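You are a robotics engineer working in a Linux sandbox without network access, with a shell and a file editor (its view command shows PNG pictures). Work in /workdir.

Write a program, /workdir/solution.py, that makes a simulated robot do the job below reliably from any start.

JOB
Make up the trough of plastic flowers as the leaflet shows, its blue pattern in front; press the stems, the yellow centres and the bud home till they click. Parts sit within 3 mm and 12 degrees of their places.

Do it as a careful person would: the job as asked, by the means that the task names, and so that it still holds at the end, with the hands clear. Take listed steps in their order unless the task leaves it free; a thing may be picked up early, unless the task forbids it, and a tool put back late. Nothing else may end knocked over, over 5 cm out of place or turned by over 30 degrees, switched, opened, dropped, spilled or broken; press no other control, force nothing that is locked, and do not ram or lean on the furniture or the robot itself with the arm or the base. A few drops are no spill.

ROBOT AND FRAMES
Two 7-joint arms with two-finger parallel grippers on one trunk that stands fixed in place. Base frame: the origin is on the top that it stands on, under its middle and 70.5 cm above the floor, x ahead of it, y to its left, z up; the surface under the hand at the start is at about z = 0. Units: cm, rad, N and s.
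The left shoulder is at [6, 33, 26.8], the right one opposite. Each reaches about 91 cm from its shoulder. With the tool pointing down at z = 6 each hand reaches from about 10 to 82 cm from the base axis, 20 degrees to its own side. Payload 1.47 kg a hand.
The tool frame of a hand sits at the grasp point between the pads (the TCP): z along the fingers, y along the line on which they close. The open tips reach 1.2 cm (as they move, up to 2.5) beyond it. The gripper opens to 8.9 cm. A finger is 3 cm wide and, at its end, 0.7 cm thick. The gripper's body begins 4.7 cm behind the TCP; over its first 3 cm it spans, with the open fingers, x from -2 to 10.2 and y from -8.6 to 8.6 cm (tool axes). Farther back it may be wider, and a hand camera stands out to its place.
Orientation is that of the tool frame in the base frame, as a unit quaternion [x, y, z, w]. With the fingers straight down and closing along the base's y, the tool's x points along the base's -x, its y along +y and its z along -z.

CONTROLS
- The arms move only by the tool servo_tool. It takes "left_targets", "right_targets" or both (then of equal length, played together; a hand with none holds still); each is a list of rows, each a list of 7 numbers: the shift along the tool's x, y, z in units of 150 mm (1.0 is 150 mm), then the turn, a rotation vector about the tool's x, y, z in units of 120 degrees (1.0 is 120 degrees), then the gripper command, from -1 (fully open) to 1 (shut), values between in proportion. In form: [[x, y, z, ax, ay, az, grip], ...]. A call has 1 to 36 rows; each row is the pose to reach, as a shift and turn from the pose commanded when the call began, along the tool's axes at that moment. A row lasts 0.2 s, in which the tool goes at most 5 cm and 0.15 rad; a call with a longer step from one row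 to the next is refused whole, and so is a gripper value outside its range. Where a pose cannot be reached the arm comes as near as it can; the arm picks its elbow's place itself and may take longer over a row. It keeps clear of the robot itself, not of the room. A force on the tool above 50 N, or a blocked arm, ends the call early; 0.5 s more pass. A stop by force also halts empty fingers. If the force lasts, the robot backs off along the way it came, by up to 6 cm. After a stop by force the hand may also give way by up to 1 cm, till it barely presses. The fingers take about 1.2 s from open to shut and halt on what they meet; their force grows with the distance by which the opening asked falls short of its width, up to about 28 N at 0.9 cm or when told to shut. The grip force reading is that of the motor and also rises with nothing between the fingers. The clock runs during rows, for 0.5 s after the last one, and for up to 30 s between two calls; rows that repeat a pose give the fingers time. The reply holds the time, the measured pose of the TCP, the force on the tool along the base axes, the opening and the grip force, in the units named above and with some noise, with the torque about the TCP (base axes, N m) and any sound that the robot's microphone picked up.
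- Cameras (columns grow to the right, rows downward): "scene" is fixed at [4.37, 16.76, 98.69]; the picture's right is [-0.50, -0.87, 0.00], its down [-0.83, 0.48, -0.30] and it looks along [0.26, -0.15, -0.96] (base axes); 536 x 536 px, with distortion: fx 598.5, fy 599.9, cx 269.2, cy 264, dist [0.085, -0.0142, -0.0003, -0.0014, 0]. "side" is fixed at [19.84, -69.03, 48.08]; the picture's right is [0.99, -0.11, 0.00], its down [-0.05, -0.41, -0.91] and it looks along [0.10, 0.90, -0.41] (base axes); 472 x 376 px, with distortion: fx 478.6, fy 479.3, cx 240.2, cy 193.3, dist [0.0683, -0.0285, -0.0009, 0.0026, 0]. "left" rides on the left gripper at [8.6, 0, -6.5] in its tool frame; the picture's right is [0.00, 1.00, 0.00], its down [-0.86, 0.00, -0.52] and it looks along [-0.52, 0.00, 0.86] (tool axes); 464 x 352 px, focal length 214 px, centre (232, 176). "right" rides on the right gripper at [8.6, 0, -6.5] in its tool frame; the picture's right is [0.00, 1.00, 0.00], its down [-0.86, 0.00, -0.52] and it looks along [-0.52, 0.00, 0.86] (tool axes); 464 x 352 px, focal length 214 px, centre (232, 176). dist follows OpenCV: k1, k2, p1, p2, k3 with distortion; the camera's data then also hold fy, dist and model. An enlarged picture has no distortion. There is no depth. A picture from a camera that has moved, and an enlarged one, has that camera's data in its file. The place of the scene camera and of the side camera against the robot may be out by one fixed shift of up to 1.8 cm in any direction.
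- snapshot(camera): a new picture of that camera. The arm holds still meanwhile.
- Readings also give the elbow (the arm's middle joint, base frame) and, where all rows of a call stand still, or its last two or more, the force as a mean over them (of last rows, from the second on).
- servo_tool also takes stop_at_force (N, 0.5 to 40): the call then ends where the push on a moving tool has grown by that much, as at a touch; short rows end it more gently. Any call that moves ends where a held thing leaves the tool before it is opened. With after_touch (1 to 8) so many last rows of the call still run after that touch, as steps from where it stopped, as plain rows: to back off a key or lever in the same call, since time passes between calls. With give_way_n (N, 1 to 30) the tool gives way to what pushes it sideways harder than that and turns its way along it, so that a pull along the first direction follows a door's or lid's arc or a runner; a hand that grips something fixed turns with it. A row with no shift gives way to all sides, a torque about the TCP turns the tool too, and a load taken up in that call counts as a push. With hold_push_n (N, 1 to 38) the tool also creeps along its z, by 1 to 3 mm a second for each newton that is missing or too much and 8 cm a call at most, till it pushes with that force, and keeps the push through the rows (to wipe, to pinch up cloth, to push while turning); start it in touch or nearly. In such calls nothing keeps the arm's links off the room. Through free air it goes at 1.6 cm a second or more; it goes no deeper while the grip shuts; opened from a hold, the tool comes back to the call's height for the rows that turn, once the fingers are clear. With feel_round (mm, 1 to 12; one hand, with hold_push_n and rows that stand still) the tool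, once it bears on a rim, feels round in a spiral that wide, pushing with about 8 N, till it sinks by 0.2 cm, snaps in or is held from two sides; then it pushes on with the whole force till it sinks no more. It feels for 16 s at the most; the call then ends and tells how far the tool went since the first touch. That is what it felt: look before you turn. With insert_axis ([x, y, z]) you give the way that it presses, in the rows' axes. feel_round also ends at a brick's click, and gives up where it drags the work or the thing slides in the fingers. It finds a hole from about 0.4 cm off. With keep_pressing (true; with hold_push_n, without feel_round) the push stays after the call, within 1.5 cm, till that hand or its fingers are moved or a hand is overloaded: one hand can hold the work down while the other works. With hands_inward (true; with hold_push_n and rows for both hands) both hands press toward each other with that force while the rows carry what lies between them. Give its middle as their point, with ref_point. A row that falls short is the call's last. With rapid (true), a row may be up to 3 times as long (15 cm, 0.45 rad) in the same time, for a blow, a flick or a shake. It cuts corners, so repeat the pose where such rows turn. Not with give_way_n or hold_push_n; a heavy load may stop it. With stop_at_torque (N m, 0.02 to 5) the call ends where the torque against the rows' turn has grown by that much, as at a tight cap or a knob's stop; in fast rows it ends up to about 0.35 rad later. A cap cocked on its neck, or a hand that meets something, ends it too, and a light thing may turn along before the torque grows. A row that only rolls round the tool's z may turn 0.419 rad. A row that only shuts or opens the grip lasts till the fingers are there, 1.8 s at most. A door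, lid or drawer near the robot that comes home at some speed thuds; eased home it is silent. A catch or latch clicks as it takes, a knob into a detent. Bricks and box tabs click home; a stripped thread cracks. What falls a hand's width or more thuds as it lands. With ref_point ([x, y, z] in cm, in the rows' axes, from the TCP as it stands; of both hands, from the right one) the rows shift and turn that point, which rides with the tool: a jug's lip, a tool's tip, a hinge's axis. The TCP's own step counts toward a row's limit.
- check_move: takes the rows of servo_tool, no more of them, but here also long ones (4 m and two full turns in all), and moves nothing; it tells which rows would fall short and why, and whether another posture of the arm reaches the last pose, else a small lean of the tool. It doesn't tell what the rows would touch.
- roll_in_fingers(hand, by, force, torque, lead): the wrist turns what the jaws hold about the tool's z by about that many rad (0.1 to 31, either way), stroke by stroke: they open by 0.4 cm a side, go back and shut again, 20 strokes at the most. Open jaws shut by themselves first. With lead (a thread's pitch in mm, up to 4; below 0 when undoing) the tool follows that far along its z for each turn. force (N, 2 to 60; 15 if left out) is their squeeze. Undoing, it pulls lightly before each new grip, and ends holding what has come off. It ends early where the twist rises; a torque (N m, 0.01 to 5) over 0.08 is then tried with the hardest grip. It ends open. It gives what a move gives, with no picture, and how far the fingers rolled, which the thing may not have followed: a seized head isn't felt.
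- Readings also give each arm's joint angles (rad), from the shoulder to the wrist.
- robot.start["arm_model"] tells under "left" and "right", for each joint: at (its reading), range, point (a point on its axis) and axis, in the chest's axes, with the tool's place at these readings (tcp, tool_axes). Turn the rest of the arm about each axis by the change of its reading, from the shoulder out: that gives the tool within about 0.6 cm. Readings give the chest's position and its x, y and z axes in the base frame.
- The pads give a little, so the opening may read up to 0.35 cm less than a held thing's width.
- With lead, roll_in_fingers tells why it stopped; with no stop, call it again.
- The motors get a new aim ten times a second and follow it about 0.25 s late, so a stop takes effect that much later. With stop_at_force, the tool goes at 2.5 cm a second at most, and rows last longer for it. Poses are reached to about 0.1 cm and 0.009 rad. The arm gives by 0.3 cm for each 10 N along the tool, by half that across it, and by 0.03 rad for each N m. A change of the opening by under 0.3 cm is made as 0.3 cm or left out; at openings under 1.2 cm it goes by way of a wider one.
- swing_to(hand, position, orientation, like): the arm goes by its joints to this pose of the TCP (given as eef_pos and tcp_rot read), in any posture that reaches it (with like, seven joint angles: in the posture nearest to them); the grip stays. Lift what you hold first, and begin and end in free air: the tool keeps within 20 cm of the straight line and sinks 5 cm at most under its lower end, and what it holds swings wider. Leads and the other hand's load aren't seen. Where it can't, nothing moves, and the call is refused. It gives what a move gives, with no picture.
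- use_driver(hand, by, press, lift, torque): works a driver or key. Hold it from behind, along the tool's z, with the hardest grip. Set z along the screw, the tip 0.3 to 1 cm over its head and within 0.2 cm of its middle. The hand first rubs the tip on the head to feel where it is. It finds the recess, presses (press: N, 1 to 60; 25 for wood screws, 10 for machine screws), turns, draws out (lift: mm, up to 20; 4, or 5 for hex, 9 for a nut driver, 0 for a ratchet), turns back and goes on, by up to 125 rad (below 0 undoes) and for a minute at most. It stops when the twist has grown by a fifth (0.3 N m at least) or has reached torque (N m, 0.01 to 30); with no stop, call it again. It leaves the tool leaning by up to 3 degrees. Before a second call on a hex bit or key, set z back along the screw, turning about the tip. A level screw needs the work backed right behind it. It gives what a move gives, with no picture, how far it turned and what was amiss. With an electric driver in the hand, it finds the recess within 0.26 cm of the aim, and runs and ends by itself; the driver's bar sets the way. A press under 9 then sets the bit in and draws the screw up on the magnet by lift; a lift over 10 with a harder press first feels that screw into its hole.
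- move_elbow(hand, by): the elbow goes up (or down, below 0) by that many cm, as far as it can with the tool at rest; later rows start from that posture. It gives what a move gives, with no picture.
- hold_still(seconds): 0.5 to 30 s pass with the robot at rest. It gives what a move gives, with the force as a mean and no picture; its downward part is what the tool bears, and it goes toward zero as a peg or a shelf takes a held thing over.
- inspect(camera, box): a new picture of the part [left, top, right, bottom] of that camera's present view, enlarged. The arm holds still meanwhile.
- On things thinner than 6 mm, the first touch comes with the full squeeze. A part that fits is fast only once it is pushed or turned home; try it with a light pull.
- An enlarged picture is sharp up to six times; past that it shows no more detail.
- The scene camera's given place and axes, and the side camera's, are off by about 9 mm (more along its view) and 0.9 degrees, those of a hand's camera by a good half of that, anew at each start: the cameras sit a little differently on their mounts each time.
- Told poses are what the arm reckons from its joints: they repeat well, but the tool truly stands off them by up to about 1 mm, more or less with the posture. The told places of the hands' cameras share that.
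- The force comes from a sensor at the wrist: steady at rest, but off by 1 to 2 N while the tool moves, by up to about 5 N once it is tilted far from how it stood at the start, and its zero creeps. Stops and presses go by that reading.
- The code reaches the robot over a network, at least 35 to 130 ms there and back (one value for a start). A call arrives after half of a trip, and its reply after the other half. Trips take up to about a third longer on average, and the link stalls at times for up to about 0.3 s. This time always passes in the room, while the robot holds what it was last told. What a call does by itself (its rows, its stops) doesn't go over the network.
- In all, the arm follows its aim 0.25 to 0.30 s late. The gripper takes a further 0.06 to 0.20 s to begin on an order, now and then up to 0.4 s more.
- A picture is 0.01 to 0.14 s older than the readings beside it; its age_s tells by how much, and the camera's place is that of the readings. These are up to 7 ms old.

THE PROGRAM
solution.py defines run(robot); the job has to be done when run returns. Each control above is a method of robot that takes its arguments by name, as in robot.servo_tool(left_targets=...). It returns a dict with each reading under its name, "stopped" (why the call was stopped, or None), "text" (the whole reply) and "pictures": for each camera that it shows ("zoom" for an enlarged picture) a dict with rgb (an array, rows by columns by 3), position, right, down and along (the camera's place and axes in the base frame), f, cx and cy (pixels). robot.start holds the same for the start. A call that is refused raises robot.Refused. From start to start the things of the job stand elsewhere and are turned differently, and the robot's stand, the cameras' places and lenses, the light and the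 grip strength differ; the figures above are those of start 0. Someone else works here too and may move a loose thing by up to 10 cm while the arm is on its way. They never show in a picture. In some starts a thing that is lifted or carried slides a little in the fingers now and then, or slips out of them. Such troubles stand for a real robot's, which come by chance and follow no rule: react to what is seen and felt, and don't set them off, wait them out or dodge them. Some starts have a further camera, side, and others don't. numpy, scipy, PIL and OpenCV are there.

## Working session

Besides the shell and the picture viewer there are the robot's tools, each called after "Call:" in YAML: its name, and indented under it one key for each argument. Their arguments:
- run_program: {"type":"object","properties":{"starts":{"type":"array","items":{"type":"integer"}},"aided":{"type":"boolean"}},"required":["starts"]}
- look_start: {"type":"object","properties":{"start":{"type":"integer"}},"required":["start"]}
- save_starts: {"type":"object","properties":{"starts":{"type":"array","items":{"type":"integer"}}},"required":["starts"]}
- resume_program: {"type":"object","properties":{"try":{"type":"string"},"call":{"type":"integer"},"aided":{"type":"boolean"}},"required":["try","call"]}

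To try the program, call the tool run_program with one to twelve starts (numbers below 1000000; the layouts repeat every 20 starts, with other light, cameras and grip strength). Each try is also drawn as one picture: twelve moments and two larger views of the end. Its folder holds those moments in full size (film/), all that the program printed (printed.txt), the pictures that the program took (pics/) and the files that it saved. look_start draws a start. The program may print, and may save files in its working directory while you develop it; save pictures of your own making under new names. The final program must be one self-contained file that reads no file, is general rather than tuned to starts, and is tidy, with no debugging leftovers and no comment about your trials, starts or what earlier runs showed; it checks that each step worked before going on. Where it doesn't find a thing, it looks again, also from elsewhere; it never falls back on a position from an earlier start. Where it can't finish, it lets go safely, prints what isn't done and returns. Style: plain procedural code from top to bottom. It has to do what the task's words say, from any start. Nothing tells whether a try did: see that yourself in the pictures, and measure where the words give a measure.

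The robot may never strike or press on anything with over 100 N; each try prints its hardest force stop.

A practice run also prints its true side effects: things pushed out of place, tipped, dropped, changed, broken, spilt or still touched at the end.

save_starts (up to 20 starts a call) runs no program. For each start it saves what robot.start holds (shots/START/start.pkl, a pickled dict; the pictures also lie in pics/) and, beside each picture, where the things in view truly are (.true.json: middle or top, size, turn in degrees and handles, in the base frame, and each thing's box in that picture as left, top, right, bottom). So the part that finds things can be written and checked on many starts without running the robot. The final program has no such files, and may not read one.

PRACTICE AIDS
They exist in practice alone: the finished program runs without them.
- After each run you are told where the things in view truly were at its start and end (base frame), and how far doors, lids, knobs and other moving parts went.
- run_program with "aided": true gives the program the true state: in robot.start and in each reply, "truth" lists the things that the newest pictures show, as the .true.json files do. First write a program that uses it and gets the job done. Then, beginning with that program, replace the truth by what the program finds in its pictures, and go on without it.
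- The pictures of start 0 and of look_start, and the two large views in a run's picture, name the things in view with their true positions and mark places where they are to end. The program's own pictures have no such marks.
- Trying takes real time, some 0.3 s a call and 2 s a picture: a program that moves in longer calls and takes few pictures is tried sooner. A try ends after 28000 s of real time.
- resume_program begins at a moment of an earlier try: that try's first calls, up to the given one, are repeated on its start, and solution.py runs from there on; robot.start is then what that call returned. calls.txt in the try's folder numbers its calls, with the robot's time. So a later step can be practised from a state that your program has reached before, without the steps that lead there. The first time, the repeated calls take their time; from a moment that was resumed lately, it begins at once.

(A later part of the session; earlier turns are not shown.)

```bash
cd /workdir; cat src/70_handle.py
```

```text
# ---------------------------------------------------------------- close looks

def move_things(things, old, new):
    step = new @ inv(old)
    for thing in things:
        thing['pose'] = step @ thing['pose']


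def vantages(hand, points, colour, ignored):
    """Two shifts of the hand from which its camera sees the points well and from different sides."""
    start, load = tool(hand), ARMS[hand]['load']
    around, middle = surroundings(hand, all_but()), points.mean(0)
    across = unit(start[:3, 1] * [1, 1, 0])
    shifts = np.array([a * across + b * np.cross(across, UP) + c * UP for a, b, c in product(range(-9, 10, 3), range(-12, 13, 4), (0, 3, 7))])
    shifts = shifts[hand_room([shifted(start, by) for by in shifts], carried_balls(hand), around, 1.5) > 1.2]
    things = [thing for thing in all_but(*ignored) if np.linalg.norm(middle_of(thing) - middle) < 28]
    others, twins = points_of(things), points_of([thing for thing in things if thing['colour'] == colour])
    held = np.zeros((0, 3)) if load is None else carry(start @ load['grasp'], SHAPES[load['kind']]['cloud'])
    scores, sights = [], []
    for by in shifts:
        view = view_from(hand, shifted(start, by))
        lens = eye(view)[:3, 3]
        seen = in_sight(view, points, np.vstack([others, held + by, lens + 0.4 * (twins - lens)])) & within(view, pixels(view, points)[0], 25)
        scores.append(seen.mean() - 0.012 * abs(np.linalg.norm(middle - lens) - 13) - 0.006 * np.linalg.norm(by))
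        sights.append(unit(middle - lens))
    pairs = sorted(combinations(np.argsort(scores)[-60:], 2),
                   key=lambda pair: -sum(scores[k] for k in pair) - 1.2 * min(np.linalg.norm(sights[pair[0]] - sights[pair[1]]), 0.55))
    free = cache(lambda k: can_glide(hand, [shifted(start, shifts[k]), start], around))
    return next(([shifts[k] for k in pair] for pair in pairs if all(map(free, pair))), [np.zeros(3)])


def look_round(hand, points, colour, ignored=(), margin=1.2, watched=None):
    """Enlarged views of the points from two sides; the hand comes back to where it was."""
    start, views = tool(hand), []
    watched = points if watched is None else watched
    for by in vantages(hand, watched[::len(watched) // 60 + 1], colour, ignored):
        if views and not can_glide(hand, [shifted(start, by)], surroundings(hand, all_but())):
            glide(hand, start, pace=2)
        glide(hand, shifted(start, by), pace=2)
        check_grip(hand)
        views.append(look(hand, points, margin))
    glide(hand, start, pace=2)
    return views


def go_over(thing):
    """Bring a hand to hang near a thing, from where its camera can look at it; returns the hand."""
    middle, choices = middle_of(thing), []
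    inward = unit((NOW['bench'][:3, 3] - middle) * [1, 1, 0])
    arounds = {hand: surroundings(hand, all_but(), parked=True) for hand in HANDS}
    for hand, (aside, rise), yaw in product(HANDS, ((0, 8), (5, 8), (0, 14), (9, 12), (10, 22)), range(0, 360, 30)):
        pose = shifted(downward(yaw), middle + aside * inward + rise * UP)
        if hand_room([pose], carried_balls(hand), arounds[hand])[0] > IN_THE_CLEAR:
            cost = min([99, *best_postures(hand, [pose], arounds[hand])[1]]) + NOW['chance'].uniform(0, NOW['whim'])
            choices.append((cost + (aside + rise) / 2 + 3 * is_parked(hand), hand, pose))
    for _, hand, pose in sorted(choices, key=lambda choice: choice[0])[:3]:
        if go_to(hand, [pose], None if ARMS[hand]['load'] else 6):
            return hand
    raise Trouble(f"no hand can get over the {thing['colour']} {thing['kind']}")


def examine(hand, thing):
    """Measure a loose part closely where it was last seen, and make sure that it is still there."""
    kind, colour, form = thing['kind'], thing['colour'], SHAPES[thing['kind']]
    points = points_of([thing])[:-1]
    points = points[points[:, 2] > ground(points) - 0.1]
    views = look_round(hand, points, colour, [thing])
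    blind, others = without(views, colour, thing)
    if kind in RODS and tilt(thing['pose']) < 20:
        pose, share = fit(form, colour, thing['pose'], blind, others, doubt=(0.3, 0.3, 0.2, 2, 2, 15), reaches=(0.5, 0.3, 0.2, 0.12, 0.08))
    elif points[:, 2].min() > BOARD_TOP + SOIL + 1:
        pose, share = fit(form, colour, thing['pose'], views, others, doubt=(0.2, 0.2, 0.2, 5, 5, 15), reaches=NEAR, any_edge=True)
    else:
        pose, share = settled(kind, colour, thing['pose'], blind, others)
        if share < 0.85 or kind == 'centre':
            pose, share = max((pose, share), identify([kind], colour, middle_of(thing), blind, others)[1:], key=lambda result: result[1])
    note('examine', thing, pose, share, blind)
    if share < 0.6:
        forget(thing)
        raise Trouble(f'the {colour} {kind} is not where it was')
    thing.update(pose=pose, examined=True)
    find_moved(hand, middle_of(thing))


def sits_well(hand, thing):
    """Look at a part that has been put in its place, and tell whether it is well within the leaflet's limits."""
    kind, colour, hole = thing['kind'], thing['colour'], thing['hole']
    goal, entry = seat(kind, hole)
    views, others = look_round(hand, points_of([thing])[:-1], colour, [thing]), points_of(all_but(thing))
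    pose, share = on_stem(kind, colour, hole, views, others, [0], [0])
    if share < 0.8:
        other, found = on_stem(kind, colour, hole, views, others, np.arange(0, entry + 0.6, 0.5), range(0, SHAPES[kind]['period'], 15))
        pose, share = (other, found) if found > share + 0.08 else (pose, share)
    note('examine', thing, pose, share, views)
    if share < 0.5:
        forget(thing)
        raise Lost(f'the {colour} {kind} is not in its place')
    off = inv(goal) @ pose
    note('seat', dict(thing, pose=pose), goal)
    spin = abs(wrapped(heading(off), SHAPES[kind]['period']))
    well = abs(off[2, 3]) < 0.3 + 0.2 * (kind in CLICKING) and tilt(off) < 10 and spin < (11 if NOW['whim'] else 9)
    thing['pose'] = goal if well else pose
    return well


def measure_holes(hand, hole):
    """Bring the trough's pose up to date from the rings round its empty holes, above all this one."""
    trough = the_trough()
    guess, empty = trough['pose'], [k for k in range(len(HOLES)) if not seated(k)]
    ring = level_grid(carry(guess, HOLES[hole])[:2], (1.1, 1.1), 0.55, guess[2, 3] + SOIL + 0.4).reshape(-1, 3)
    views = look_round(hand, carry(guess, HOLES[empty]), None, margin=2.8, watched=ring)
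    seen = [(view, k, spot) for view in views for k, spot in ring_spots(view, guess) if k in empty]
    if hole not in [k for _, k, _ in seen]:
        raise Trouble('the hole in the trough was not found')

    def misses(x):
        pose = nudged(guess, np.r_[x[:3], 0, 0, x[3]])
        gaps = [(pixels(view, carry(pose, HOLES[k]))[0] - spot) / view['f'] * (1500 if k == hole else 400) for view, k, spot in seen]
        return np.r_[np.ravel(gaps), x / [2, 2, 0.1, 0.02]]

    solved = least_squares(misses, np.zeros(4), loss='soft_l1')
    note('holes', trough, nudged(guess, np.r_[solved.x[:3], 0, 0, solved.x[3]]), abs(solved.fun).max(), views)
    move_things([trough, *seated()], guess, nudged(guess, np.r_[solved.x[:2], 0, 0, 0, solved.x[3]]))


def measure_pin(hand, hole):
    """Bring the pose of this hole's stem, and of what is on it, up to date from the pin at its top."""
    stem = seated(hole)[0]
    form = SHAPES[stem['kind']]
    top = frame(form['height'] * UP)
    pin = carry(stem['pose'] @ top, np.linspace(0, -2, 12)[:, None] * UP)
    views, others = without(look_round(hand, pin, 'green', [stem], margin=2.2), 'green', stem)
    pose, share = fit(form, 'green', stem['pose'], views, others, doubt=(0.3, 0.3, 0.15, 0.2, 0.2, 0.01), pivot=top,
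                      reaches=(0.5, 0.3, 0.2, 0.12, 0.08))
    note('pin', stem, pose, share, views)
    if share < 0.4:
        raise Trouble('the top of the stem was not found')
    move_things(seated(hole), np.eye(4), frame(((pose - stem['pose']) @ top)[:3, 3] * [1, 1, 0]))


def held_shapes(hand):
    """The held part's shape, which the grip squashes a little if it is a leaf; and the same with only those edges that tell how it sits.

    Of a stem, the pin is in the fingers' shade, and the long edges look the same however far it has slid.
    """
    load = ARMS[hand]['load']
    kind, form = load['kind'], SHAPES[load['kind']]
    squash = np.clip(opening(hand) / load['width'], 0.7, 1) if kind == 'leaf' else 1
    points = carry(inv(load['taken']) @ frame(axes=np.diag([1, squash, 1])) @ load['taken'], form['points'])
    ends = form['points'][form['edges'], 2] * (kind in RODS)
    lit = ends.min(1) < GRIPS[kind][0]
    return [dict(form, points=points, edges=form['edges'][keep], beside=form['beside'][keep]) for keep in (lit, lit & (np.ptp(ends, axis=1) < 0.6))]


def measure_grasp(hand):
    """See how the part sits in the fingers now. It may have slid down or swivelled."""
    check_grip(hand)
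    load = ARMS[hand]['load']
    kind, colour, taken = load['kind'], load['colour'], load['taken']
    (form, telling), rod, down = held_shapes(hand), kind in RODS, -tool(hand)[2, :3] * [1, 0, 1]
    pivot = inv(taken) @ frame(carry(taken, GRIPS[kind][0] * UP)) @ turned('y', np.degrees(np.arctan2(down[0], down[2])))
    manner = {} if rod else dict(stretch=0.02, any_edge=True)

    def seen(guesses, doubt):
        """The best fit, its share of the outline that is in sight, and its share of all the outline."""
        view = look(hand, np.vstack([carry(tool(hand) @ guess, form['points']) for guess in guesses]))
        blind, fits = in_tool(blind_to(view, [thing for thing in all_but() if thing['colour'] == colour])), []
        for guess in guesses:
            swivel_shows = not rod or in_sight(blind, carry(guess, form['points'][form['points'][:, 2] < 0.1])).mean() > 0.7
            pose = fit(form, colour, guess, [blind], doubt=np.multiply(doubt, [1, 1, 1, 1, 1 if swivel_shows else 0.03, 1]),
                       pivot=pivot, reaches=(0.7, 0.5) * rod + NEAR[rod:], **manner)[0]
            fits.append([pose] + [fit(telling, colour, pose, [each], doubt=[0.001] * 6, reaches=NEAR[-2:], **manner)[1] for each in (blind, in_tool(view))])
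        best = max(fits, key=lambda result: result[2])
        note('grasp', dict(load, pose=load['grasp']), best[0], best[1], [blind], form, best[2])
        return best

    sideways = 0.03 if kind in CLICKING else 0.1
    grasp, share, whole = seen([taken], (0.03, sideways, 0.1, 0.5, 3, 3) if rod else (0.01, sideways, 0.1, 0.5, 0.3, 8))
    if share < (0.75 if rod else 0.85) or rod and apart(grasp, taken)[0] > 0.25:
        drops = np.arange(-1.4, 6, 0.7) if kind in RODS[:3] else np.arange(0, 0.9 if rod else 1.7, 0.4)
        slides = product(drops, (0, -7, 7) if rod else (0, -15, 15, -30, 30, -50, 50))
        other = seen([taken @ pivot @ frame(drop * UP) @ turned('y', swivel) @ inv(pivot) for drop, swivel in slides],
                     (0.1, sideways, 0.3, 0.5, 4 if rod else 10, 8))
        if other[2] > whole + (0.12 if rod else 0.07) and other[1] > 0.75:
            grasp, share, load['taken'] = other[0], other[1], other[0]
    if share < (0.25 if rod else 0.5):
        raise Trouble(f'the {colour} {kind} is not in the fingers as it should be')
    load['grasp'] = grasp if share > (0.5 if rod else 0.7) else taken
    if rod:
        load['taken'] = load['grasp']


def measure_ring(hand, hole):
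    """See the hole from just over it, past the held stem, so that the camera's errors are the same for both."""
    trough = the_trough()
    ring = carry(trough['pose'], HOLES[hole])
    view = look(hand, ring[None], 2.8)
    for k, spot in ring_spots(view, trough['pose']):
        ray = eye(view)[:3, :3] @ np.r_[(spot - view['centre']) / view['f'], 1]
        seen = eye(view)[:3, 3] + ray * (ring[2] - eye(view)[2, 3]) / ray[2]
        if k == hole and np.linalg.norm(seen - ring) < 0.8:
            note('ring', seen - ring)
            move_things([trough, *seated()], frame(ring), frame(seen))


# ---------------------------------------------------------------- picking up and putting in place

def rise_clear(hand):
    """Go straight up till the hand and what it holds are in the clear."""
    rises = np.arange(0, 21.)
    room = hand_room([shifted(tool(hand), rise * UP) for rise in rises], carried_balls(hand), surroundings(hand, all_but()), IN_THE_CLEAR)
    rise = rises[room.argmax()]
    if rise:
        slide(hand, min(rise, 2) * UP, pace=0.5, stop_at_force=15)
    if rise > 2:
        slide(hand, (rise - 2) * UP, pace=1.0)


def hover(hand, poses, gap=None):
    """Go to the first of the poses that lead to a stance. A stance that it cannot get to is shunned in later plans."""
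    reached = go_to(hand, poses, gap)
    if not reached:
        NOW['shunned'][roughly(hand, poses[-1])] += 50
    return reached


def pick_up(plan, goal):
    """Take a part as planned, or as a close look at it shows to be better; returns the plan that was followed."""
    thing, near = plan['thing'], None
    for _ in range(6):
        hand, hold, (pose, *way) = plan['hand'], plan['hold'], plan['way']
        if (hand == near and apart(tool(hand), way[-1])[1] < 35 and can_glide(hand, way[-1:], surroundings(hand, all_but()), 0.6)
                and in_reach(hand, [*way[::-1], pose])):
            break
        near = hand if hover(hand, [*way[::-1], pose], hold['open']) else None
        if near and thing['kind'] == 'trough':
            measure_holes(hand, 1)
        elif near:
            examine(hand, thing)
        plan = choose_plan(thing, goal, near)
        if not plan:
            raise Trouble(f"there is no hold for the {thing['colour']} {thing['kind']}")
    else:
        raise Trouble(f"no hold for the {thing['kind']} could be settled on")
    ARMS[hand]['gap'] = hold['open']
    glide(hand, way[-1], pace=2, rest=2)
    for stop, pace in [(stop, 0.5) for stop in way[:-1]] + [(shifted(pose, min(1, way[0][2, 3] - pose[2, 3]) * UP), 0.5), (pose, 0.2)]:
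        if glide(hand, stop, pace=pace, stop_at_force=5)['stopped'] and apart(tool(hand), pose)[0] > 0.25:
            NOW['shunned'][roughly(hand, pose)] += 8
            raise Trouble(f"the fingers met something on their way to the {thing['kind']}")
    if apart(tool(hand), pose)[0] > 0.4:
        NOW['shunned'][roughly(hand, pose)] += 99
        raise Trouble(f"the {hand} hand fell short of the {thing['kind']}")
    set_gap(hand, 0 if thing['kind'] in CLICKING else hold['width'] - 0.55)
    for firm in (4, 2):
        if NOW['read'][hand + '_grasp_force'] <= firm and ARMS[hand]['gap']:
            set_gap(hand, ARMS[hand]['gap'] - 0.35)
    if in_trough(thing):
        doubt_flowers()
    grasp = centred(thing['kind'], inv(tool(hand)) @ thing['pose'])[0]
    note('grip', hand, plan, thing)
    thing.update(grasp=grasp, taken=grasp, handy=False, examined=False, width=hold['width'], open=hold['open'])
    ARMS[hand]['load'] = thing
    for stop in way:
        glide(hand, stop, pace=0.5, stop_at_force=15)
    (check_grip if thing['kind'] == 'trough' else measure_grasp)(hand)
    rise_clear(hand)
    return plan


def carry_over(hand, options):
    """Bring what the hand holds to hang over the best of these stances, and return that stance."""
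    load, around = ARMS[hand]['load'], surroundings(hand, all_but())
    for _ in range(4):
        way = best_stance(hand, load, options, around, {})[1]
        if not way:
            break
        poses = [shifted(way[0], rise * UP) for rise in np.arange(0, way[1][2, 3] - way[0][2, 3] + 4.1)]
        if hover(hand, [poses[hand_room(poses, carried_balls(hand), around, IN_THE_CLEAR).argmax()], *way[::-1]]):
            return way[0]
    raise Trouble(f"the {load['kind']} cannot be brought to its place in this hold")


def let_go(hand):
    """Open as far as there is room for, up to the opening that went round the part."""
    load, around = ARMS[hand]['load'], surroundings(hand, all_but())
    gaps = np.linspace(load['open'], load['width'] + LET_GO, 4)
    load['pose'] = tool(hand) @ load['grasp']
    set_gap(hand, next((gap for gap in gaps if hand_room([tool(hand)], hand_balls(gap), around)[0] > 0.2), gaps[-1]))
    ARMS[hand]['load'] = None


def put_down(hand, goal=None):
    """Put what the hand holds at the goal; with none, on a free spot, upright if the hold allows."""
    load = ARMS[hand]['load']
    kind = load['kind']
    for _ in range(3):
        around = surroundings(hand, all_but())
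        pose = carry_over(hand, resting_stances(load, free_spots(load), around) if goal is None else seating_stances(load, goal, around, 0))
        if goal is not None or not find_moved(hand, carry(pose @ load['grasp'], SHAPES[kind]['middle'])):
            break
    glide(hand, shifted(pose, UP), pace=0.5, stop_at_force=4)
    glide(hand, shifted(pose, -0.1 * UP), pace=0.1, stop_at_force=2.5)
    check_grip(hand)
    if tool(hand)[2, 3] - pose[2, 3] > 0.7:
        raise Trouble(f'something is in the way where the {kind} was to be put down')
    let_go(hand)
    if goal is not None:
        load['pose'] = goal
    elif tilt(load['pose']) < (45 if kind in CLICKING else 100):
        load['pose'] = resting(kind, frame(load['pose'][:3, 3]) @ turned('z', heading(load['pose'])))
    note('down', hand, load)
    rise_clear(hand)


def thread(hand, final, entry, pokes):
    """Lower the held part over its pin or into its hole, which it meets at the height entry above the final pose.

    Where it catches, it is lifted a little and tried again slightly aside. Returns whether it is so far on that it finds its own way.
    """
    kind, along = ARMS[hand]['load']['kind'], unit(np.cross(final[:3, 1], UP))
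    height, well_on = entry + 0.5, entry - (PIN + 1.9 if kind == 'leaf' else 1.0)
    for a, b in pokes:
        aim = shifted(final, (0.14 if height > entry else 0.07) * (a * along + b * np.cross(along, UP)))
        glide(hand, shifted(aim, height * UP), pace=0.5, stop_at_force=5, rest=2)
        for depth, pace, push in ((max(height - 1.3, 0), 0.1, 4.5 if kind in CLICKING else 3), (0, 0.25, 7 if kind in CLICKING else 3)):
            if tool(hand)[2, 3] - final[2, 3] > depth + 0.1 and glide(hand, shifted(aim, depth * UP), pace=pace, stop_at_force=push)['stopped']:
                break
        left = tool(hand)[2, 3] - final[2, 3]
        note('thread', hand, (a, b), left, entry, aim)
        if left < np.clip(entry - 0.4, 0.15, 0.35) or (left if kind in RODS else max(left, height - 0.5)) < well_on or not gripping(hand):
            return True
        height = left + 0.5
        slide(hand, 0.5 * UP)
    return False


def push_home(hand):
    """Push straight down in short steps, against the arm's sideways give, till there is a click; returns whether there was."""
    start, before, clicks = tool(hand), force(hand)[2], NOW['clicks']
    for steps in range(16):
        if NOW['clicks'] > clicks or force(hand)[2] - before > HARDEST_PUSH or start[2, 3] - tool(hand)[2, 3] > 1.0:
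            break
        slide(hand, (start - tool(hand))[:3, 3] * [0.8, 0.8, 0] - 0.28 * UP)
    note('push', hand, start, before, steps, NOW['clicks'] > clicks)
    for _ in range(3):
        if force(hand)[2] - before > 4:
            slide(hand, (start - tool(hand))[:3, 3] * [1, 1, 0] + 0.055 * (force(hand)[2] - before) * UP)
    return NOW['clicks'] > clicks


def press(thing):
    """Press a stem, a centre or the bud with the shut finger tips till it clicks, or has thrice not given way any further."""
    head = frame(-SHAPES['centre']['height'] * UP)
    top = frame(carry(thing['pose'], SHAPES[thing['kind']]['height'] * UP)) @ head
    hold = dict(kind='centre', grasp=frame(tip_reach(0) * UP) @ inv(downward(0)) @ head, width=0.3, open=0.3)
    plans = []
    for hand in HANDS:
        around = surroundings(hand, all_but(thing), parked=True)
        cost, way = best_stance(hand, hold, taking_stances(hold, top, around), around, {})
        plans.append((cost + 4 * is_parked(hand), hand, way))
    _, hand, way = min(plans, key=lambda plan: plan[0])
    if not way:
        raise Trouble(f"no hand can get on top of the {thing['kind']}")
    pose = way[0]
    if not hover(hand, [shifted(pose, 3 * UP), pose], 0):
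        raise Trouble(f"the {hand} hand cannot get on top of the {thing['kind']}")
    for rise, pace in ((0.9, 0.5), (-1.0, 0.15)):
        if glide(hand, shifted(pose, rise * UP), pace=pace, stop_at_force=3)['stopped']:
            break
    touch = tool(hand)[2, 3] - pose[2, 3]
    note('touch', round(touch, 2), force(hand))
    if -0.6 < touch < (FOOT_DEPTH if thing['kind'] in RODS else 0.6):
        thing['presses'] += touch < 0.3
        thing['home'] = push_home(hand) or thing['presses'] > 2
    slide(hand, 4 * UP, pace=1.0)
    if touch <= -0.6:
        forget(thing)
        raise Lost(f"the {thing['kind']} is not in its place")
    if not thing['home']:
        raise Trouble(f"the {thing['kind']} has not clicked home")
    thing['pose'] = seat(thing['kind'], thing['hole'])[0]
```

```bash
cd /workdir; cat src/80_job.py
```

```text
# ---------------------------------------------------------------- the job

# Where to try a part that does not go on: steps aside from its aim.
POKES = ((0, 0), (1, 0), (-1, 0), (0, 1), (0, -1), (1, 1), (-1, -1), (1, -1), (-1, 1), (2, 0), (-2, 0))
MOST_FAILURES = 7


def holding_hand():
    return next((hand for hand in HANDS if ARMS[hand]['load'] is not None), None)


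def line_up(hand, hole):
    """Bring the held part in line with its seat; returns the tool's final pose, and how far above that the part meets its hole or pin."""
    load = ARMS[hand]['load']
    goal, entry = seat(load['kind'], hole)
    options = seating_stances(load, goal, surroundings(hand, all_but()), GRIPS[load['kind']][4] + 0.3)
    options = [(cost + apart(pose, tool(hand))[1] / 3, pose) for cost, pose in options if apart(pose, tool(hand))[1] < 25]
    if not options:
        raise Trouble(f"the {load['kind']} has turned in the fingers")
    final = min(options, key=lambda option: option[0])[1]
    entry -= (final @ load['grasp'])[2, 3] - goal[2, 3]
    glide(hand, shifted(final, max(tool(hand)[2, 3] - final[2, 3], entry + 1.2) * UP), pace=1.0)
    return final, entry


def lower_on(hand, hole):
    """Measure the part and its hole or pin, and thread it. A stem swivels where it catches, so it is aimed anew for each try."""
    kind = ARMS[hand]['load']['kind']
    (measure_holes if kind in RODS else measure_pin)(hand, hole)
    measure_grasp(hand)
    final, entry = line_up(hand, hole)
    for pokes in [[poke] for poke in POKES[:1] + POKES[:5]] if kind in RODS else [POKES]:
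        for height in (AIMING, 1.5) if kind in RODS else ():
            glide(hand, shifted(final, (entry + height) * UP), pace=0.5, stop_at_force=5)
            if height == AIMING:
                measure_ring(hand, hole)
            measure_grasp(hand)
            final, entry = line_up(hand, hole)
        if thread(hand, final, entry, pokes):
            return
    raise Trouble(f'the {kind} does not go on')


def put_on(hand, hole):
    """Put what the hand holds in its seat and let go. A part that slips out over its seat is looked for there first."""
    load = ARMS[hand]['load']
    kind = load['kind']
    carry_over(hand, seating_stances(load, seat(kind, hole)[0], surroundings(hand, all_but()), GRIPS[kind][4] + 0.3))
    clicks = NOW['clicks']
    try:
        lower_on(hand, hole)
        let_go(hand)
    except Lost:
        THINGS.append(load)
    load.update(hole=hole, pose=seat(kind, hole)[0], presses=0, home=kind in CLICKING and NOW['clicks'] > clicks, done=False)
    rise_clear(hand)


def plans_for(parts, goal):
    """Plans to bring each of these parts toward the goal. If there are none, the parts are looked at closely first."""
    plans = [plan for plan in (choose_plan(thing, goal) for thing in parts) if plan]
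    for thing in parts:
        if not plans and not thing.get('examined'):
            thing['examined'] = True
            examine(go_over(thing), thing)
            plans = [plan for plan in [choose_plan(thing, goal)] if plan]
    return plans


def fetch(kind, colour, hole):
    """Pick up such a part and return the hand; or, if no hold suits the part's seat, put it on a free spot for a better one."""
    goal = seat(kind, hole)[0]
    plans = plans_for([thing for thing in loose_parts() if (thing['kind'], thing['colour']) == (kind, colour)], goal)
    if not plans:
        raise Trouble(f'no {colour} {kind} is in sight and within reach')
    # A part that lies high is in the way, and goes first.
    plan = pick_up(min(plans, key=lambda plan: plan['cost'] - 4 * middle_of(plan['thing'])[2]), goal)
    if not plan['direct']:
        put_down(plan['hand'])
    return holding_hand()


def bring_out(thing):
    """Move a part to a free spot while that can be done: a centre, to stand it up; any part that the flowers would put out of reach."""
    turn = max(k for k, line in enumerate(LEAFLET) if line[0] == thing['kind'])
    gone = [kind for kind, _, _ in LEAFLET[:turn] if kind != thing['kind']]
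    while not thing.get('handy') and thing.setdefault('moves', 0) < 4:
        plans = plans_for([thing], None) if thing['kind'] == 'centre' and tilt(thing['pose']) > 30 else []
        if not plans or tilt(plans[0]['put'][0] @ plans[0]['hold']['grasp']) > 45:
            then = [other for other in all_but(thing) if 'hole' in other or other['kind'] not in gone] + still_to_come(LEAFLET[:turn])
            thing['handy'] = bool(choose_plan(thing, None, others=then))
            plans = [] if thing['handy'] else plans or plans_for([thing], None)
        if not plans:
            return
        thing['moves'] += 1
        hand = pick_up(plans[0], None)['hand']
        put_down(hand)
        examine(hand, thing)


def fit_part(kind, colour, hole):
    """Do one line of the leaflet, or what is left of it. A part that sits badly counts as loose again, if a hand can get it."""
    hand = None
    if not in_place(kind, hole):
        hand = holding_hand() or fetch(kind, colour, hole)
        if not hand:
            return
        put_on(hand, hole)
    thing = in_place(kind, hole)
    if kind not in RODS and not sits_well(hand or go_over(thing), thing):
        if choose_plan(thing, None):
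            del thing['hole']
            raise Trouble(f'the {colour} {kind} does not sit as it should')
        print(f'The {colour} {kind} of hole {hole + 1} may not sit as it should, and no hand can get at it.')
    if kind in CLICKING and not thing['home']:
        press(thing)
    thing['done'] = True


def take_stock():
    """Look over the whole bench anew: drop what is no longer where it was, and search for what is missing."""
    views = []
    for hand in HANDS[::-1]:
        places = go_to_lookouts(hand)
        if ARMS[hand]['load'] is None:
            set_gap(hand, WIDEST)
        for x, y in places:
            glide(hand, lookout(hand, x, y))
            views.append(look(hand, half_of_bench(hand, x), 0))
    trough = the_trough()
    pose, score = find_trough(views, points_of(seated()))
    pose = min((pose, pose @ turned('z', 180)), key=lambda twin: apart(twin, trough['pose'])[1])
    note('trough', pose[:3, 3], heading(pose), score, trough['pose'][:3, 3])
    if score > 13 and np.dot(apart(pose, trough['pose']), [1, 0.15]) > 0.9:
        move_things([trough, *seated()], trough['pose'], pose)
    for thing in loose_parts():
        blind, others = without(views, thing['colour'], thing)
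        share = fit(SHAPES[thing['kind']], thing['colour'], thing['pose'], blind, others, doubt=(0.1, 0.1, 0.1, 3, 3, 3), reaches=(0.3, 0.2))[1]
        if share < 0.35:
            note('gone', thing['kind'], thing['colour'], share)
            forget(thing)
    known = len(THINGS)
    find_rods(views)
    find_parts(views)
    note('found', [(thing['kind'], thing['colour'], middle_of(thing), round(tilt(thing['pose']))) for thing in THINGS[known:]], missing())


def recover(line, failures):
    """Get clear after a setback and look the bench over. A part that is wanted stays in the hand for a second try."""
    for hand in HANDS:
        with suppress(Lost):
            check_grip(hand)
        rise_clear(hand)
    load = ARMS[holding_hand()]['load'] if holding_hand() else None
    wanted = load and (load['kind'], load['colour']) == line[:2] and not in_place(line[0], line[2])
    keep = wanted and (failures != 4 if load['kind'] in RODS else failures % 2)
    if not keep or failures > 2:
        take_stock()
    if load and not keep:
        put_down(holding_hand())


def is_done(line):
    thing = in_place(line[0], line[2])
    return bool(thing and thing['done'])


def next_line(failures):
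    """The first line of the leaflet that is not done, has not failed too often and has all that is under it done."""
    for k, line in enumerate(LEAFLET):
        if not is_done(line) and failures[line] < MOST_FAILURES and all(is_done(below) for below in LEAFLET[:k] if below[2] == line[2]):
            return line
    return None


def follow_leaflet():
    """Work through the lines; after a setback, recover and take up the first line that is not done."""
    failures, rounds, upset = Counter(), Counter(), False
    while line := next_line(failures):
        rounds[line] += 1
        NOW['whim'] = 2. * max(failures[line] - 1, rounds[line] / 2 - 2, 0)
        try:
            if upset:
                recover(line, failures[line])
            upset = False
            if failures[line] < 3 and not holding_hand() and not in_place(line[0], line[2]):
                for thing in loose_parts():
                    if thing['kind'] not in RODS + line[:1]:
                        bring_out(thing)
            if next_line(failures) == line:
                fit_part(*line)
        except SETBACKS as trouble:
            note('TROUBLE', trouble)
            print(f'{line[1]} {line[0]}: {trouble}')
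            failures[line] += 1
            upset = True
            if isinstance(trouble, Lost):
                doubt_flowers()
        failures[line] += rounds[line] > 2 * MOST_FAILURES


def face_trough():
    """Set the trough on the middle of the board with its blue pattern toward the robot, unless it stands about so."""
    trough, usual = the_trough(), NOW['bench'] @ frame(BOARD_TOP * UP) @ turned('z', -90)
    if np.less(apart(trough['pose'], usual), (8, 20)).all():
        return
    others, rim = cKDTree(points_of(all_but(trough))), thinned(SHAPES['trough']['cloud'], 1)
    goal = max((shifted(usual, by) for by in level_grid((0, 0), (5, 5), 1, 0).reshape(-1, 3)),
               key=lambda pose: min(others.query(carry(pose, rim))[0].min(), 3) - 0.1 * apart(pose, usual)[0])
    plan = choose_plan(trough, goal)
    if not plan:
        raise Trouble('there is no hold for the trough')
    hand = pick_up(plan, goal)['hand']
    put_down(hand, goal)
    measure_holes(hand, 1)


def empty_hands():
    """Set down whatever is still held, on a free spot or else straight below."""
    for hand in HANDS:
        with suppress(*SETBACKS):
            check_grip(hand)
            rise_clear(hand)
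            if ARMS[hand]['load'] is not None and ARMS[hand]['load']['kind'] != 'trough':
                put_down(hand)
        if ARMS[hand]['load'] is not None:
            for _ in range(5):
                if slide(hand, -10 * UP, pace=0.4, stop_at_force=3)['stopped']:
                    break
            let_go(hand)
            slide(hand, 10 * UP, pace=1.0, stop_at_force=8)


def set_up():
    """Survey the bench and turn the trough to the front; anew, and from other places, if that fails."""
    for failures in range(5):
        NOW['whim'] = 2. * failures
        try:
            survey()
            if failures < 3:
                face_trough()
            break
        except SETBACKS as trouble:
            note('TROUBLE', trouble)
            print(f'setting up: {trouble}')
            empty_hands()
    else:
        raise Trouble('the things on the bench were not found')
    note('missing', missing())
    if missing():
        NOW['whim'] = 4.
        with suppress(*SETBACKS):
            take_stock()


def run(robot):
    for state in (NOW, ARMS, THINGS):
        state.clear()
    NOW.update(robot=robot, read=robot.start, settled=True, clicks=0, whim=0., shunned=Counter(), chance=np.random.default_rng(0))
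    try:
        get_ready()
        set_up()
        follow_leaflet()
        empty_hands()
        for hand in HANDS:
            park(hand)
    except SETBACKS as trouble:
        print(f'Stopped: {trouble}.')
    for kind, colour, hole in LEAFLET:
        if not is_done((kind, colour, hole)):
            print(f'Not done: the {colour} {kind} of hole {hole + 1}.')
```

```bash
cd /workdir; cat src/00_head.py src/60_plan.py
```

```text
"""Make up the trough of plastic flowers as the leaflet shows.

Units are cm, N and degrees (joint angles in rad). A pose is a 4 x 4 matrix.
The file runs from the bottom layer up: poses, the arms, the shapes of the
parts, clearance and moves, seeing, handling, and last the job itself.
"""
from collections import Counter
from contextlib import suppress
from functools import cache, lru_cache
from itertools import combinations, product

import cv2
import numpy as np
from numpy.linalg import inv
from scipy import ndimage
from scipy.optimize import least_squares, linear_sum_assignment
from scipy.spatial import cKDTree
from scipy.spatial.distance import cdist
from scipy.spatial.transform import Rotation

HANDS = ('left', 'right')
UP = np.array([0., 0., 1.])
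NOW = {}      # the robot, its latest readings and the place of the bench
ARMS = {}     # per hand: joints, camera mount, opening and load
THINGS = []   # what has been found: dicts with kind, colour and pose


class Trouble(Exception):
    """A step did not work out; the caller may try it anew."""


class Lost(Trouble):
    """A part has got away, and may have brushed others as it fell."""


SETBACKS = (Trouble, ValueError, IndexError, cv2.error)   # the last three come of pictures that show too little


# ---------------------------------------------------------------- poses

def frame(place=(0, 0, 0), axes=np.eye(3)):
    pose = np.eye(4)
    pose[:3, :3], pose[:3, 3] = axes, place
    return pose


def turned(axis, degrees):
    return frame(axes=Rotation.from_euler(axis, degrees, degrees=True).as_matrix())


def shifted(pose, by):
    return frame(pose[:3, 3] + by, pose[:3, :3])


def nudged(pose, change):
    return pose @ frame(change[:3], Rotation.from_rotvec(change[3:]).as_matrix())


def carry(pose, points):
    return np.asarray(points, float) @ pose[:3, :3].T + pose[:3, 3]


def unit(vectors):
    return vectors / (np.linalg.norm(vectors, axis=-1, keepdims=True) + 1e-12)


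def apart(a, b):
    """Distance and angle between two poses."""
    step = inv(a) @ b
    return np.linalg.norm(step[:3, 3]), np.degrees(Rotation.from_matrix(step[:3, :3]).magnitude())


def straight(a, b, pace):
    """Poses on the straight way from a to b, at most pace cm, or five times as many degrees, apart."""
    turn, count = Rotation.from_matrix((inv(a) @ b)[:3, :3]).as_rotvec(), int(np.dot(apart(a, b), [1, 0.2]) / pace) + 1
    return [shifted(nudged(a, np.r_[0, 0, 0, turn * share]), (b - a)[:3, 3] * share) for share in np.linspace(0, 1, count + 1)[1:]]


def tilt(pose):
    return np.degrees(np.arccos(np.clip(pose[2, 2], -1, 1)))


def heading(pose):
    return np.degrees(np.arctan2(pose[1, 0] - pose[0, 1], pose[0, 0] + pose[1, 1]))


def wrapped(degrees, period=360.):
    return (degrees + period / 2) % period - period / 2


def downward(yaw, lean=0., roll=0.):
    """Tool pointing down with its camera toward yaw; lean raises the camera."""
    return turned('z', yaw) @ turned('x', 180) @ turned('y', lean) @ turned('x', roll)



# ---------------------------------------------------------------- choosing a hold

# Per kind: the height at which it is held; half the width and half the height of the patch
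# that the pads are to cover there; the sides from which the hand grips it squarely; and how
# far above its seat it may be let go where the fingers have no room.
GRIPS = dict(short=(7.0, 0.5, 1.0, [0], 0), medium=(10.0, 0.5, 1.0, [0], 0), long=(13.0, 0.5, 1.0, [0], 0),
             bud=(16.7, 0.5, 0.5, [0], 1.5), leaf=(1.2, 1.25, 0.25, [0], 3.0), calyx=(1.0, 1.1, 0.25, [18, 54], 0.3),
             large=(1.9, 0.8, 0.5, [0, 30], 0.3), small=(1.55, 0.9, 0.35, [18, 54], 1.1), centre=(1.35, 0.4, 0.35, [0], 0.75),
             trough=(4.6, 1.0, 0.8, [0, 180], 0))
CLICKING = RODS + ('centre',)
IN_THE_CLEAR = 1.5
AIMING = 5.0   # from this height over its hole a stem is aimed
LET_GO = 0.45
HARDEST_PUSH = 37


def hard_put():
    """Whether the step at hand has failed so often that rougher means are called for."""
    return NOW['whim'] >= 4


def centred(kind, grasp):
    """The part's pose in the tool frame once the pads have shut on it, and its width between them."""
    cloud = carry(grasp, SHAPES[kind]['cloud'])
    between = cloud[(abs(cloud[:, 0]) < 1.5) & (abs(cloud[:, 2] - 0.45) < 2), 1]
    if not len(between):
        raise Trouble(f'the {kind} is not between the fingers')
    return shifted(grasp, [0, -(between.max() + between.min()) / 2, 0]), np.ptp(between)


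def hand_attitudes(kind, rough):
    """Spin, lean and roll of the hand against the part, and their cost. Rough ones only serve to shift a part."""
    square = GRIPS[kind][3]
    if not rough:
        return [(spin, lean, 0, abs(lean) / 30) for spin, lean in product(square, range(-90, 91, 15))]
    spins = [(spin + off, abs(off) / 6) for spin in square for off in ([0] if kind in CLICKING else [0, -12, 12])]
    spins += [(-24, 4), (24, 4), (90, 6), (75, 7), (105, 7)] * (kind == 'leaf')
    leans = [*range(-180, 180, 15), -22, -8, 8, 22] if kind not in CLICKING else range(-135, 136, 15)
    end_to_end = [(0, 0, 90, 3), (0, 0, -90, 3)] * (kind == 'centre')
    return end_to_end + [(spin, lean, roll, cost + abs(roll) / 5)
                         for (spin, cost), lean, roll in product(spins, leans, [0] if kind in CLICKING else [0, -15, 15])]


@cache
def body(kind):
    return cKDTree(SHAPES[kind]['cloud'])


def hold_at(kind, grasp, play, cost):
    """As a list of one or none: the part's pose in the tool frame, its width there and the opening that goes round it."""
    grasp, width = centred(kind, grasp)
    balls = hand_balls(round(width + play, 1))
    if width + play < WIDEST and (body(kind).query(carry(inv(grasp), balls[:, :3]))[0] - balls[:, 3]).min() > 0.15:
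        return [dict(kind=kind, grasp=grasp, width=width, open=width + play, cost=cost)]
    return []


def petal_holds():
    """Holds on two petals of a calyx, for where the fingers cannot get round it."""
    found = []
    for spin, back, lean, roll in product(range(18, 55, 9), (0, 180), range(-8, 9, 4), range(-8, 9, 4)):
        tips = turned('z', spin) @ frame([2.1, 0, 0.14 + 0.021 * abs(lean) + 0.034 * abs(roll)]) @ downward(back, lean, roll)
        found += hold_at('calyx', frame(tip_reach(2.4) * UP) @ inv(tips), 0.65, 10 + abs(spin - 36) / 18 + (abs(lean) + abs(roll)) / 8)
    return found


@cache
def holds(kind, rough):
    """Ways to hold a part, best first."""
    height, wide, high = GRIPS[kind][:3]
    found = petal_holds() if rough and kind == 'calyx' else []
    for spin, lean, roll, cost in hand_attitudes(kind, rough):
        pose = inv(downward(spin, lean, roll)) @ frame([0, 0, -height])
        width = centred(kind, shifted(pose, 1.5 * UP))[1]
        c, s = abs(np.cos(np.radians(lean))), abs(np.sin(np.radians(lean)))
        for (size, beyond, play), side in product(((1, 0.5, 1.2), (1, 0.05, 1.2), (0.7, 0.05, 0.9), (0.35, 0.05, 0.65)), (0, 1, -1)):
            across, along = size * (wide * c + high * s), size * (wide * s + high * c) + width / 4 * abs(np.sin(np.radians(2 * roll)))
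            if not side or across <= 1.2 and (lean or abs(roll) == 90):
                found += hold_at(kind, shifted(pose, [side * (1.5 - across), 0, tip_reach(width) - along - beyond]), play,
                                 cost + 8 * (1 - size) + 0.4 * abs(side) + 0.6 * (beyond < 0.1))
    return sorted(found, key=lambda hold: hold['cost'])


def pinches(thing):
    """Holds on whatever sticks up of a part that lies badly, best first. The pads have to meet it about face to face."""
    kind, found = thing['kind'], []
    for yaw, lean, depth in product(range(0, 360, 15), (0, -20, 20, -40, 40), (1.6, 1.2, 0.9, 0.6)):
        pose = inv(downward(yaw, lean)) @ thing['pose']
        cloud = carry(pose, SHAPES[kind]['cloud'])
        tip = cloud[:, 2].min() + depth
        bit = cloud[cloud[:, 2] < tip]
        one, two = (bit[side * bit[:, 1] > (side * bit[:, 1]).max() - 0.08] for side in (1, -1))
        skew = cdist(one[:, ::2], two[:, ::2]).min() / np.ptp(bit[:, 1])
        wedge = np.ptp(cloud[cloud[:, 2] < tip + 0.3, 1]) - np.ptp(bit[:, 1])
        for side in (0, 0.9, -0.9) if skew < 0.35 and wedge < 0.2 else ():
            by = [side - (one[:, 0].mean() + two[:, 0].mean()) / 2, 0, tip_reach(np.ptp(bit[:, 1])) - tip]
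            found += hold_at(kind, shifted(pose, by), 0.8, 10 * skew + 20 * wedge + 4 * (1.6 - depth) + abs(side) + abs(lean) / 30)
    yield from sorted(found, key=lambda hold: hold['cost'])


def stances(hold, poses, costs, gap, around, more=()):
    """The tool poses that go with these poses of the part and leave room for the hand and more balls; cheapest first, with their costs."""
    tools = np.array(poses) @ inv(hold['grasp'])
    keep = (tools[:, 2, 2] < 0.1) & (abs(tools[:, 2, 1]) < 0.45)
    if not keep.any():
        return []
    shut = hand_balls(round(hold['width'] - 0.3, 1))
    room = hand_room(tools[keep], np.vstack([hand_balls(round(gap, 1)), shut[shut[:, 2] > 1.5], *more]), around, 0.8)
    costs = (costs + 3 * abs(tools[:, 2, 1]))[keep] + 5 * (0.8 - room) ** 2
    return [(costs[k], tools[keep][k]) for k in np.argsort(costs) if room[k] > 0.1]


@cache
def twin_turns(kind):
    """The turns about its bore that leave a part looking the same."""
    return np.array([turned('z', spin) for spin in range(0, 360, SHAPES[kind]['period'])])


def taking_stances(hold, pose, around):
    return stances(hold, pose @ twin_turns(hold['kind']), 0, hold['open'], around)


def seating_stances(hold, goal, around, drop):
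    """Stances at which the part is in its seat, or at most drop above it. The camera must see a stem's hole on the way down."""
    found, poses, sight = [], goal @ twin_turns(hold['kind']), ()
    if hold['kind'] in RODS:
        lens, hole = LENS[:3, 3] + (FOOT_DEPTH + AIMING) * hold['grasp'][:3, 2], carry(hold['grasp'], FOOT_DEPTH * UP)
        sight = chain([lens, hole + 2.5 * unit(lens - hole)], 0.7)
    for rise in np.linspace(0, drop, 7 if drop else 1):
        found += stances(hold, frame(rise * UP) @ poses, 3 * rise / (drop + 0.3), hold['width'] + LET_GO, around, sight)
    return sorted(found, key=lambda stance: stance[0])


def free_spots(thing):
    """A few level places with room all round, where a part can be put down and taken anew."""
    size = min(SHAPES[thing['kind']]['radius'], 3 if hard_put() else np.inf)
    grid = carry(NOW['bench'], level_grid((1, 0), (13, 24), 1, 0).reshape(-1, 3))
    rim = ground(grid[:, None] + (size + 1) * np.array([[1, 0, 0], [-1, 0, 0], [0, 1, 0], [0, -1, 0]]))
    grid[:, 2] = rim[:, 0]
    around = surroundings('left', all_but(thing) + still_to_come(), parked=True)
    flat = cKDTree(points_of(all_but(thing))[:-1, :2]).query(grid[:, :2])[0] - size
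    overhead = room_at(grid[:, None] + 14 * UP, np.zeros(1), around, around['robot'][around['others']:], 13)
    score = np.where((np.ptp(rim, axis=1) < 0.1) & (flat > 0.5), np.minimum(flat, 4) + overhead / 2, -99)
    spots = []
    while len(spots) < 4 and score.max() > -99:
        spots.append(grid[score.argmax()])
        score[np.linalg.norm(grid - spots[-1], axis=1) < 9] = -99
    return spots


def resting_stances(hold, spots, around):
    """Stances at which the part touches down on one of the spots, as nearly upright as the hold allows."""
    kind, form = hold['kind'], SHAPES[hold['kind']]
    hinge = unit(hold['grasp'][int(abs(hold['grasp'][1, 2]) < 0.7), :3] * [1, 1, 0])
    ways = [(frame(axes=Rotation.from_rotvec(np.radians(slope) * hinge).as_matrix()), abs(slope) / 4 if kind != 'centre' else abs(slope) ** 2 / 270)
            for slope in range(-90, 91, 15) if abs(slope) == 90 or kind not in RODS and (kind != 'centre' or abs(slope) <= 30)]
    if kind not in RODS or hard_put():
        ways.append((downward(0) @ frame(axes=hold['grasp'][:3, :3]), 30))
    poses, costs = [], []
    for pose, cost in ways:
        if (pose @ inv(hold['grasp']))[2, 2] < -0.45:
            pose = pose @ frame(-form['middle'])
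            pose = shifted(pose, -carry(pose, form['points'])[:, 2].min() * UP)
            poses += [frame(spot) @ turn @ pose for spot in spots for turn in twin_turns('centre')[::2]]
            costs += [cost] * (len(poses) - len(costs))
    for rise in (0, 0.3, 0.6) if poses else ():
        found = stances(hold, frame(rise * UP) @ poses, np.array(costs) + 6 * rise, hold['open'], around)
        if found:
            return found
    return []


def way_out(pose, balls, load, around, aslant):
    """Poses by which the hand gets from this one into the clear, with its load or leaving it behind; none if it cannot.

    A loose part may be drawn out aslant, and is lifted past what is on the stems only when all else has failed.
    """
    left_behind = cKDTree(carry(pose, load[:, :3]))

    def rooms(shifts):
        poses = pose + np.array([frame(by) - np.eye(4) for by in shifts])
        past = (left_behind.query(carry(pose, balls[:, :3]) + shifts[:, None], distance_upper_bound=6)[0] - balls[:, 3]).min(1)
        own, carried = hand_room(poses, balls, around, 1.6), hand_room(poses, load, around, 1.6)
        return np.where(past > -0.05, own, -1), carried, np.min([own, carried, past], axis=0) >= IN_THE_CLEAR

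    rises = np.r_[0, 0.5, 1:26]
    for count in (10, len(rises)):
        own, carried, free = rooms(rises[:count, None] * UP)
        if free.any():
            break
    if aslant and not hard_put():
        lifted = carry(pose, load[:, :3]) + rises[:count, None, None] * UP
        own = np.minimum(own, around['flowers'].query(lifted, distance_upper_bound=1)[0].min(1) - 0.1)
    tight, k = np.minimum.accumulate(np.r_[9, own[1:]]), free.argmax()
    best = (tight[k], [shifted(pose, rises[k] * UP)]) if k and tight[k] > 0.1 else (0.1, [])
    knees = [k for k in (1, 2, 4, 7) if aslant and tight[k] > best[0] + 0.05]
    if not knees or best[1] and best[0] > np.clip(own[0] - 0.1, 0.1, 0.4):
        return best[1]
    slants = unit(np.array([(x, y, 1) for x, y in product((0, -0.3, 0.3, -0.7, 0.7, -1.6, 1.6), repeat=2)]))
    paths = np.array([rises[k] * UP + np.arange(15)[:, None] * slant for k in knees for slant in slants])
    limits = np.minimum(np.repeat(tight[knees], len(slants)), 0.6)
    steep = 0.1 * np.tile(slants[:, 2] - 1, len(knees))
    hopes = np.minimum(np.min(rooms(paths[:, [1, 3, 7]].reshape(-1, 3))[:2], axis=0).reshape(-1, 3).min(1), limits) + steep
    for n in np.argsort(-hopes)[:6]:
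        aside, loaded, free = rooms(paths[n, 1:])
        k = free.argmax() + 1
        worst = min(limits[n], aside[:k].min(), loaded[:k].min()) + steep[n]
        if free.any() and worst > best[0]:
            best = worst, [shifted(pose, paths[n, 0]), shifted(pose, paths[n, k])]
    return best[1]


def roughly(hand, pose):
    return hand, *np.round(pose[:3, :3] * 8).astype(int).ravel(), *np.round(pose[:3, 3] / 3).astype(int)


def best_stance(hand, hold, options, around, known, limit=np.inf, aslant=False):
    """Of these stances the one that suits the arm best: its cost, and the poses from it out into the clear."""
    best = (limit, [])
    for cost, pose in options:
        if cost + 1 >= best[0]:
            break
        key = roughly(hand, pose)
        if key not in known:
            known[key] = min([99, *best_postures(hand, [shifted(pose, 5 * UP), pose], around)[1]])
            known[key] += NOW['shunned'][key] + NOW['chance'].uniform(0, NOW['whim'])
        if cost + known[key] < min(best[0] - 0.5, 99):
            way = way_out(pose, hand_balls(round(hold['width'] + LET_GO, 1)), load_balls(hold, hold['grasp']), around, aslant)
            if way and len(best_postures(hand, [*way[::-1], pose], around)[0]):
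                best = cost + known[key], [pose, *way]
            else:
                known[key] += 4 if known[key] < 12 else 99
    return best


def plan_move(thing, goal, choice, others, near, margin):
    """The best hand, hold of this choice and way in by which the thing can be brought to the goal; with no goal, to a free spot."""
    arounds = {hand: surroundings(hand, others, True, margin) for hand in HANDS}
    around = dict(arounds['left'], robot=arounds['left']['robot'][arounds['left']['others']:])
    spots = free_spots(thing) if goal is None else None
    best, known = None, {}
    limit = np.inf
    for hold in choice:
        if hold['cost'] + 4 >= limit:
            break
        takes = taking_stances(hold, thing['pose'], around)
        if near:
            takes = sorted(((cost + min(apart(pose, tool(near))[1] / 10, 4), pose) for cost, pose in takes), key=lambda stance: stance[0])
        puts = None
        for hand in HANDS:
            base = hold['cost'] + (4 if near else 1) * is_parked(hand)
            first, way = best_stance(hand, hold, takes, arounds[hand], known, limit - base - 1.5, aslant=True)
            if not way:
                continue
            if puts is None:
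                puts = resting_stances(hold, spots, around) if goal is None else seating_stances(hold, goal, around, GRIPS[hold['kind']][4])
            second, put = best_stance(hand, hold, puts, arounds[hand], known, limit - base - first)
            if put:
                limit = base + first + second
                best = dict(thing=thing, cost=limit + 15 * (goal is None), hand=hand, hold=hold, way=way, put=put, direct=goal is not None)
    return best


def choose_plan(thing, goal, near=None, others=None):
    """Straight to the goal where there is one and that can be done; else to a free spot, by a pinch if need be.

    To a free spot goes, too, a centre that lies on its side, and a part that is taken from among the flowers.
    With others, the plan is only a forecast for the time when these stand about, and keeps well off the robot.
    """
    kind = thing['kind']
    direct = [(goal, holds(kind, False))] * (goal is not None)
    staged = [(None, holds(kind, rough)) for rough in (False, kind != 'trough')] + [(None, pinches(thing))] * (not others and kind not in RODS)
    roundabout = kind == 'centre' and tilt(thing['pose']) > 30 or kind not in RODS and in_trough(thing)
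    for target, choice in direct if kind == 'trough' else staged + direct if roundabout else direct + staged:
        plan = plan_move(thing, target, choice, others or all_but(thing), near, 1.0 if others else 0.)
        if plan:
            return plan
    return None
```

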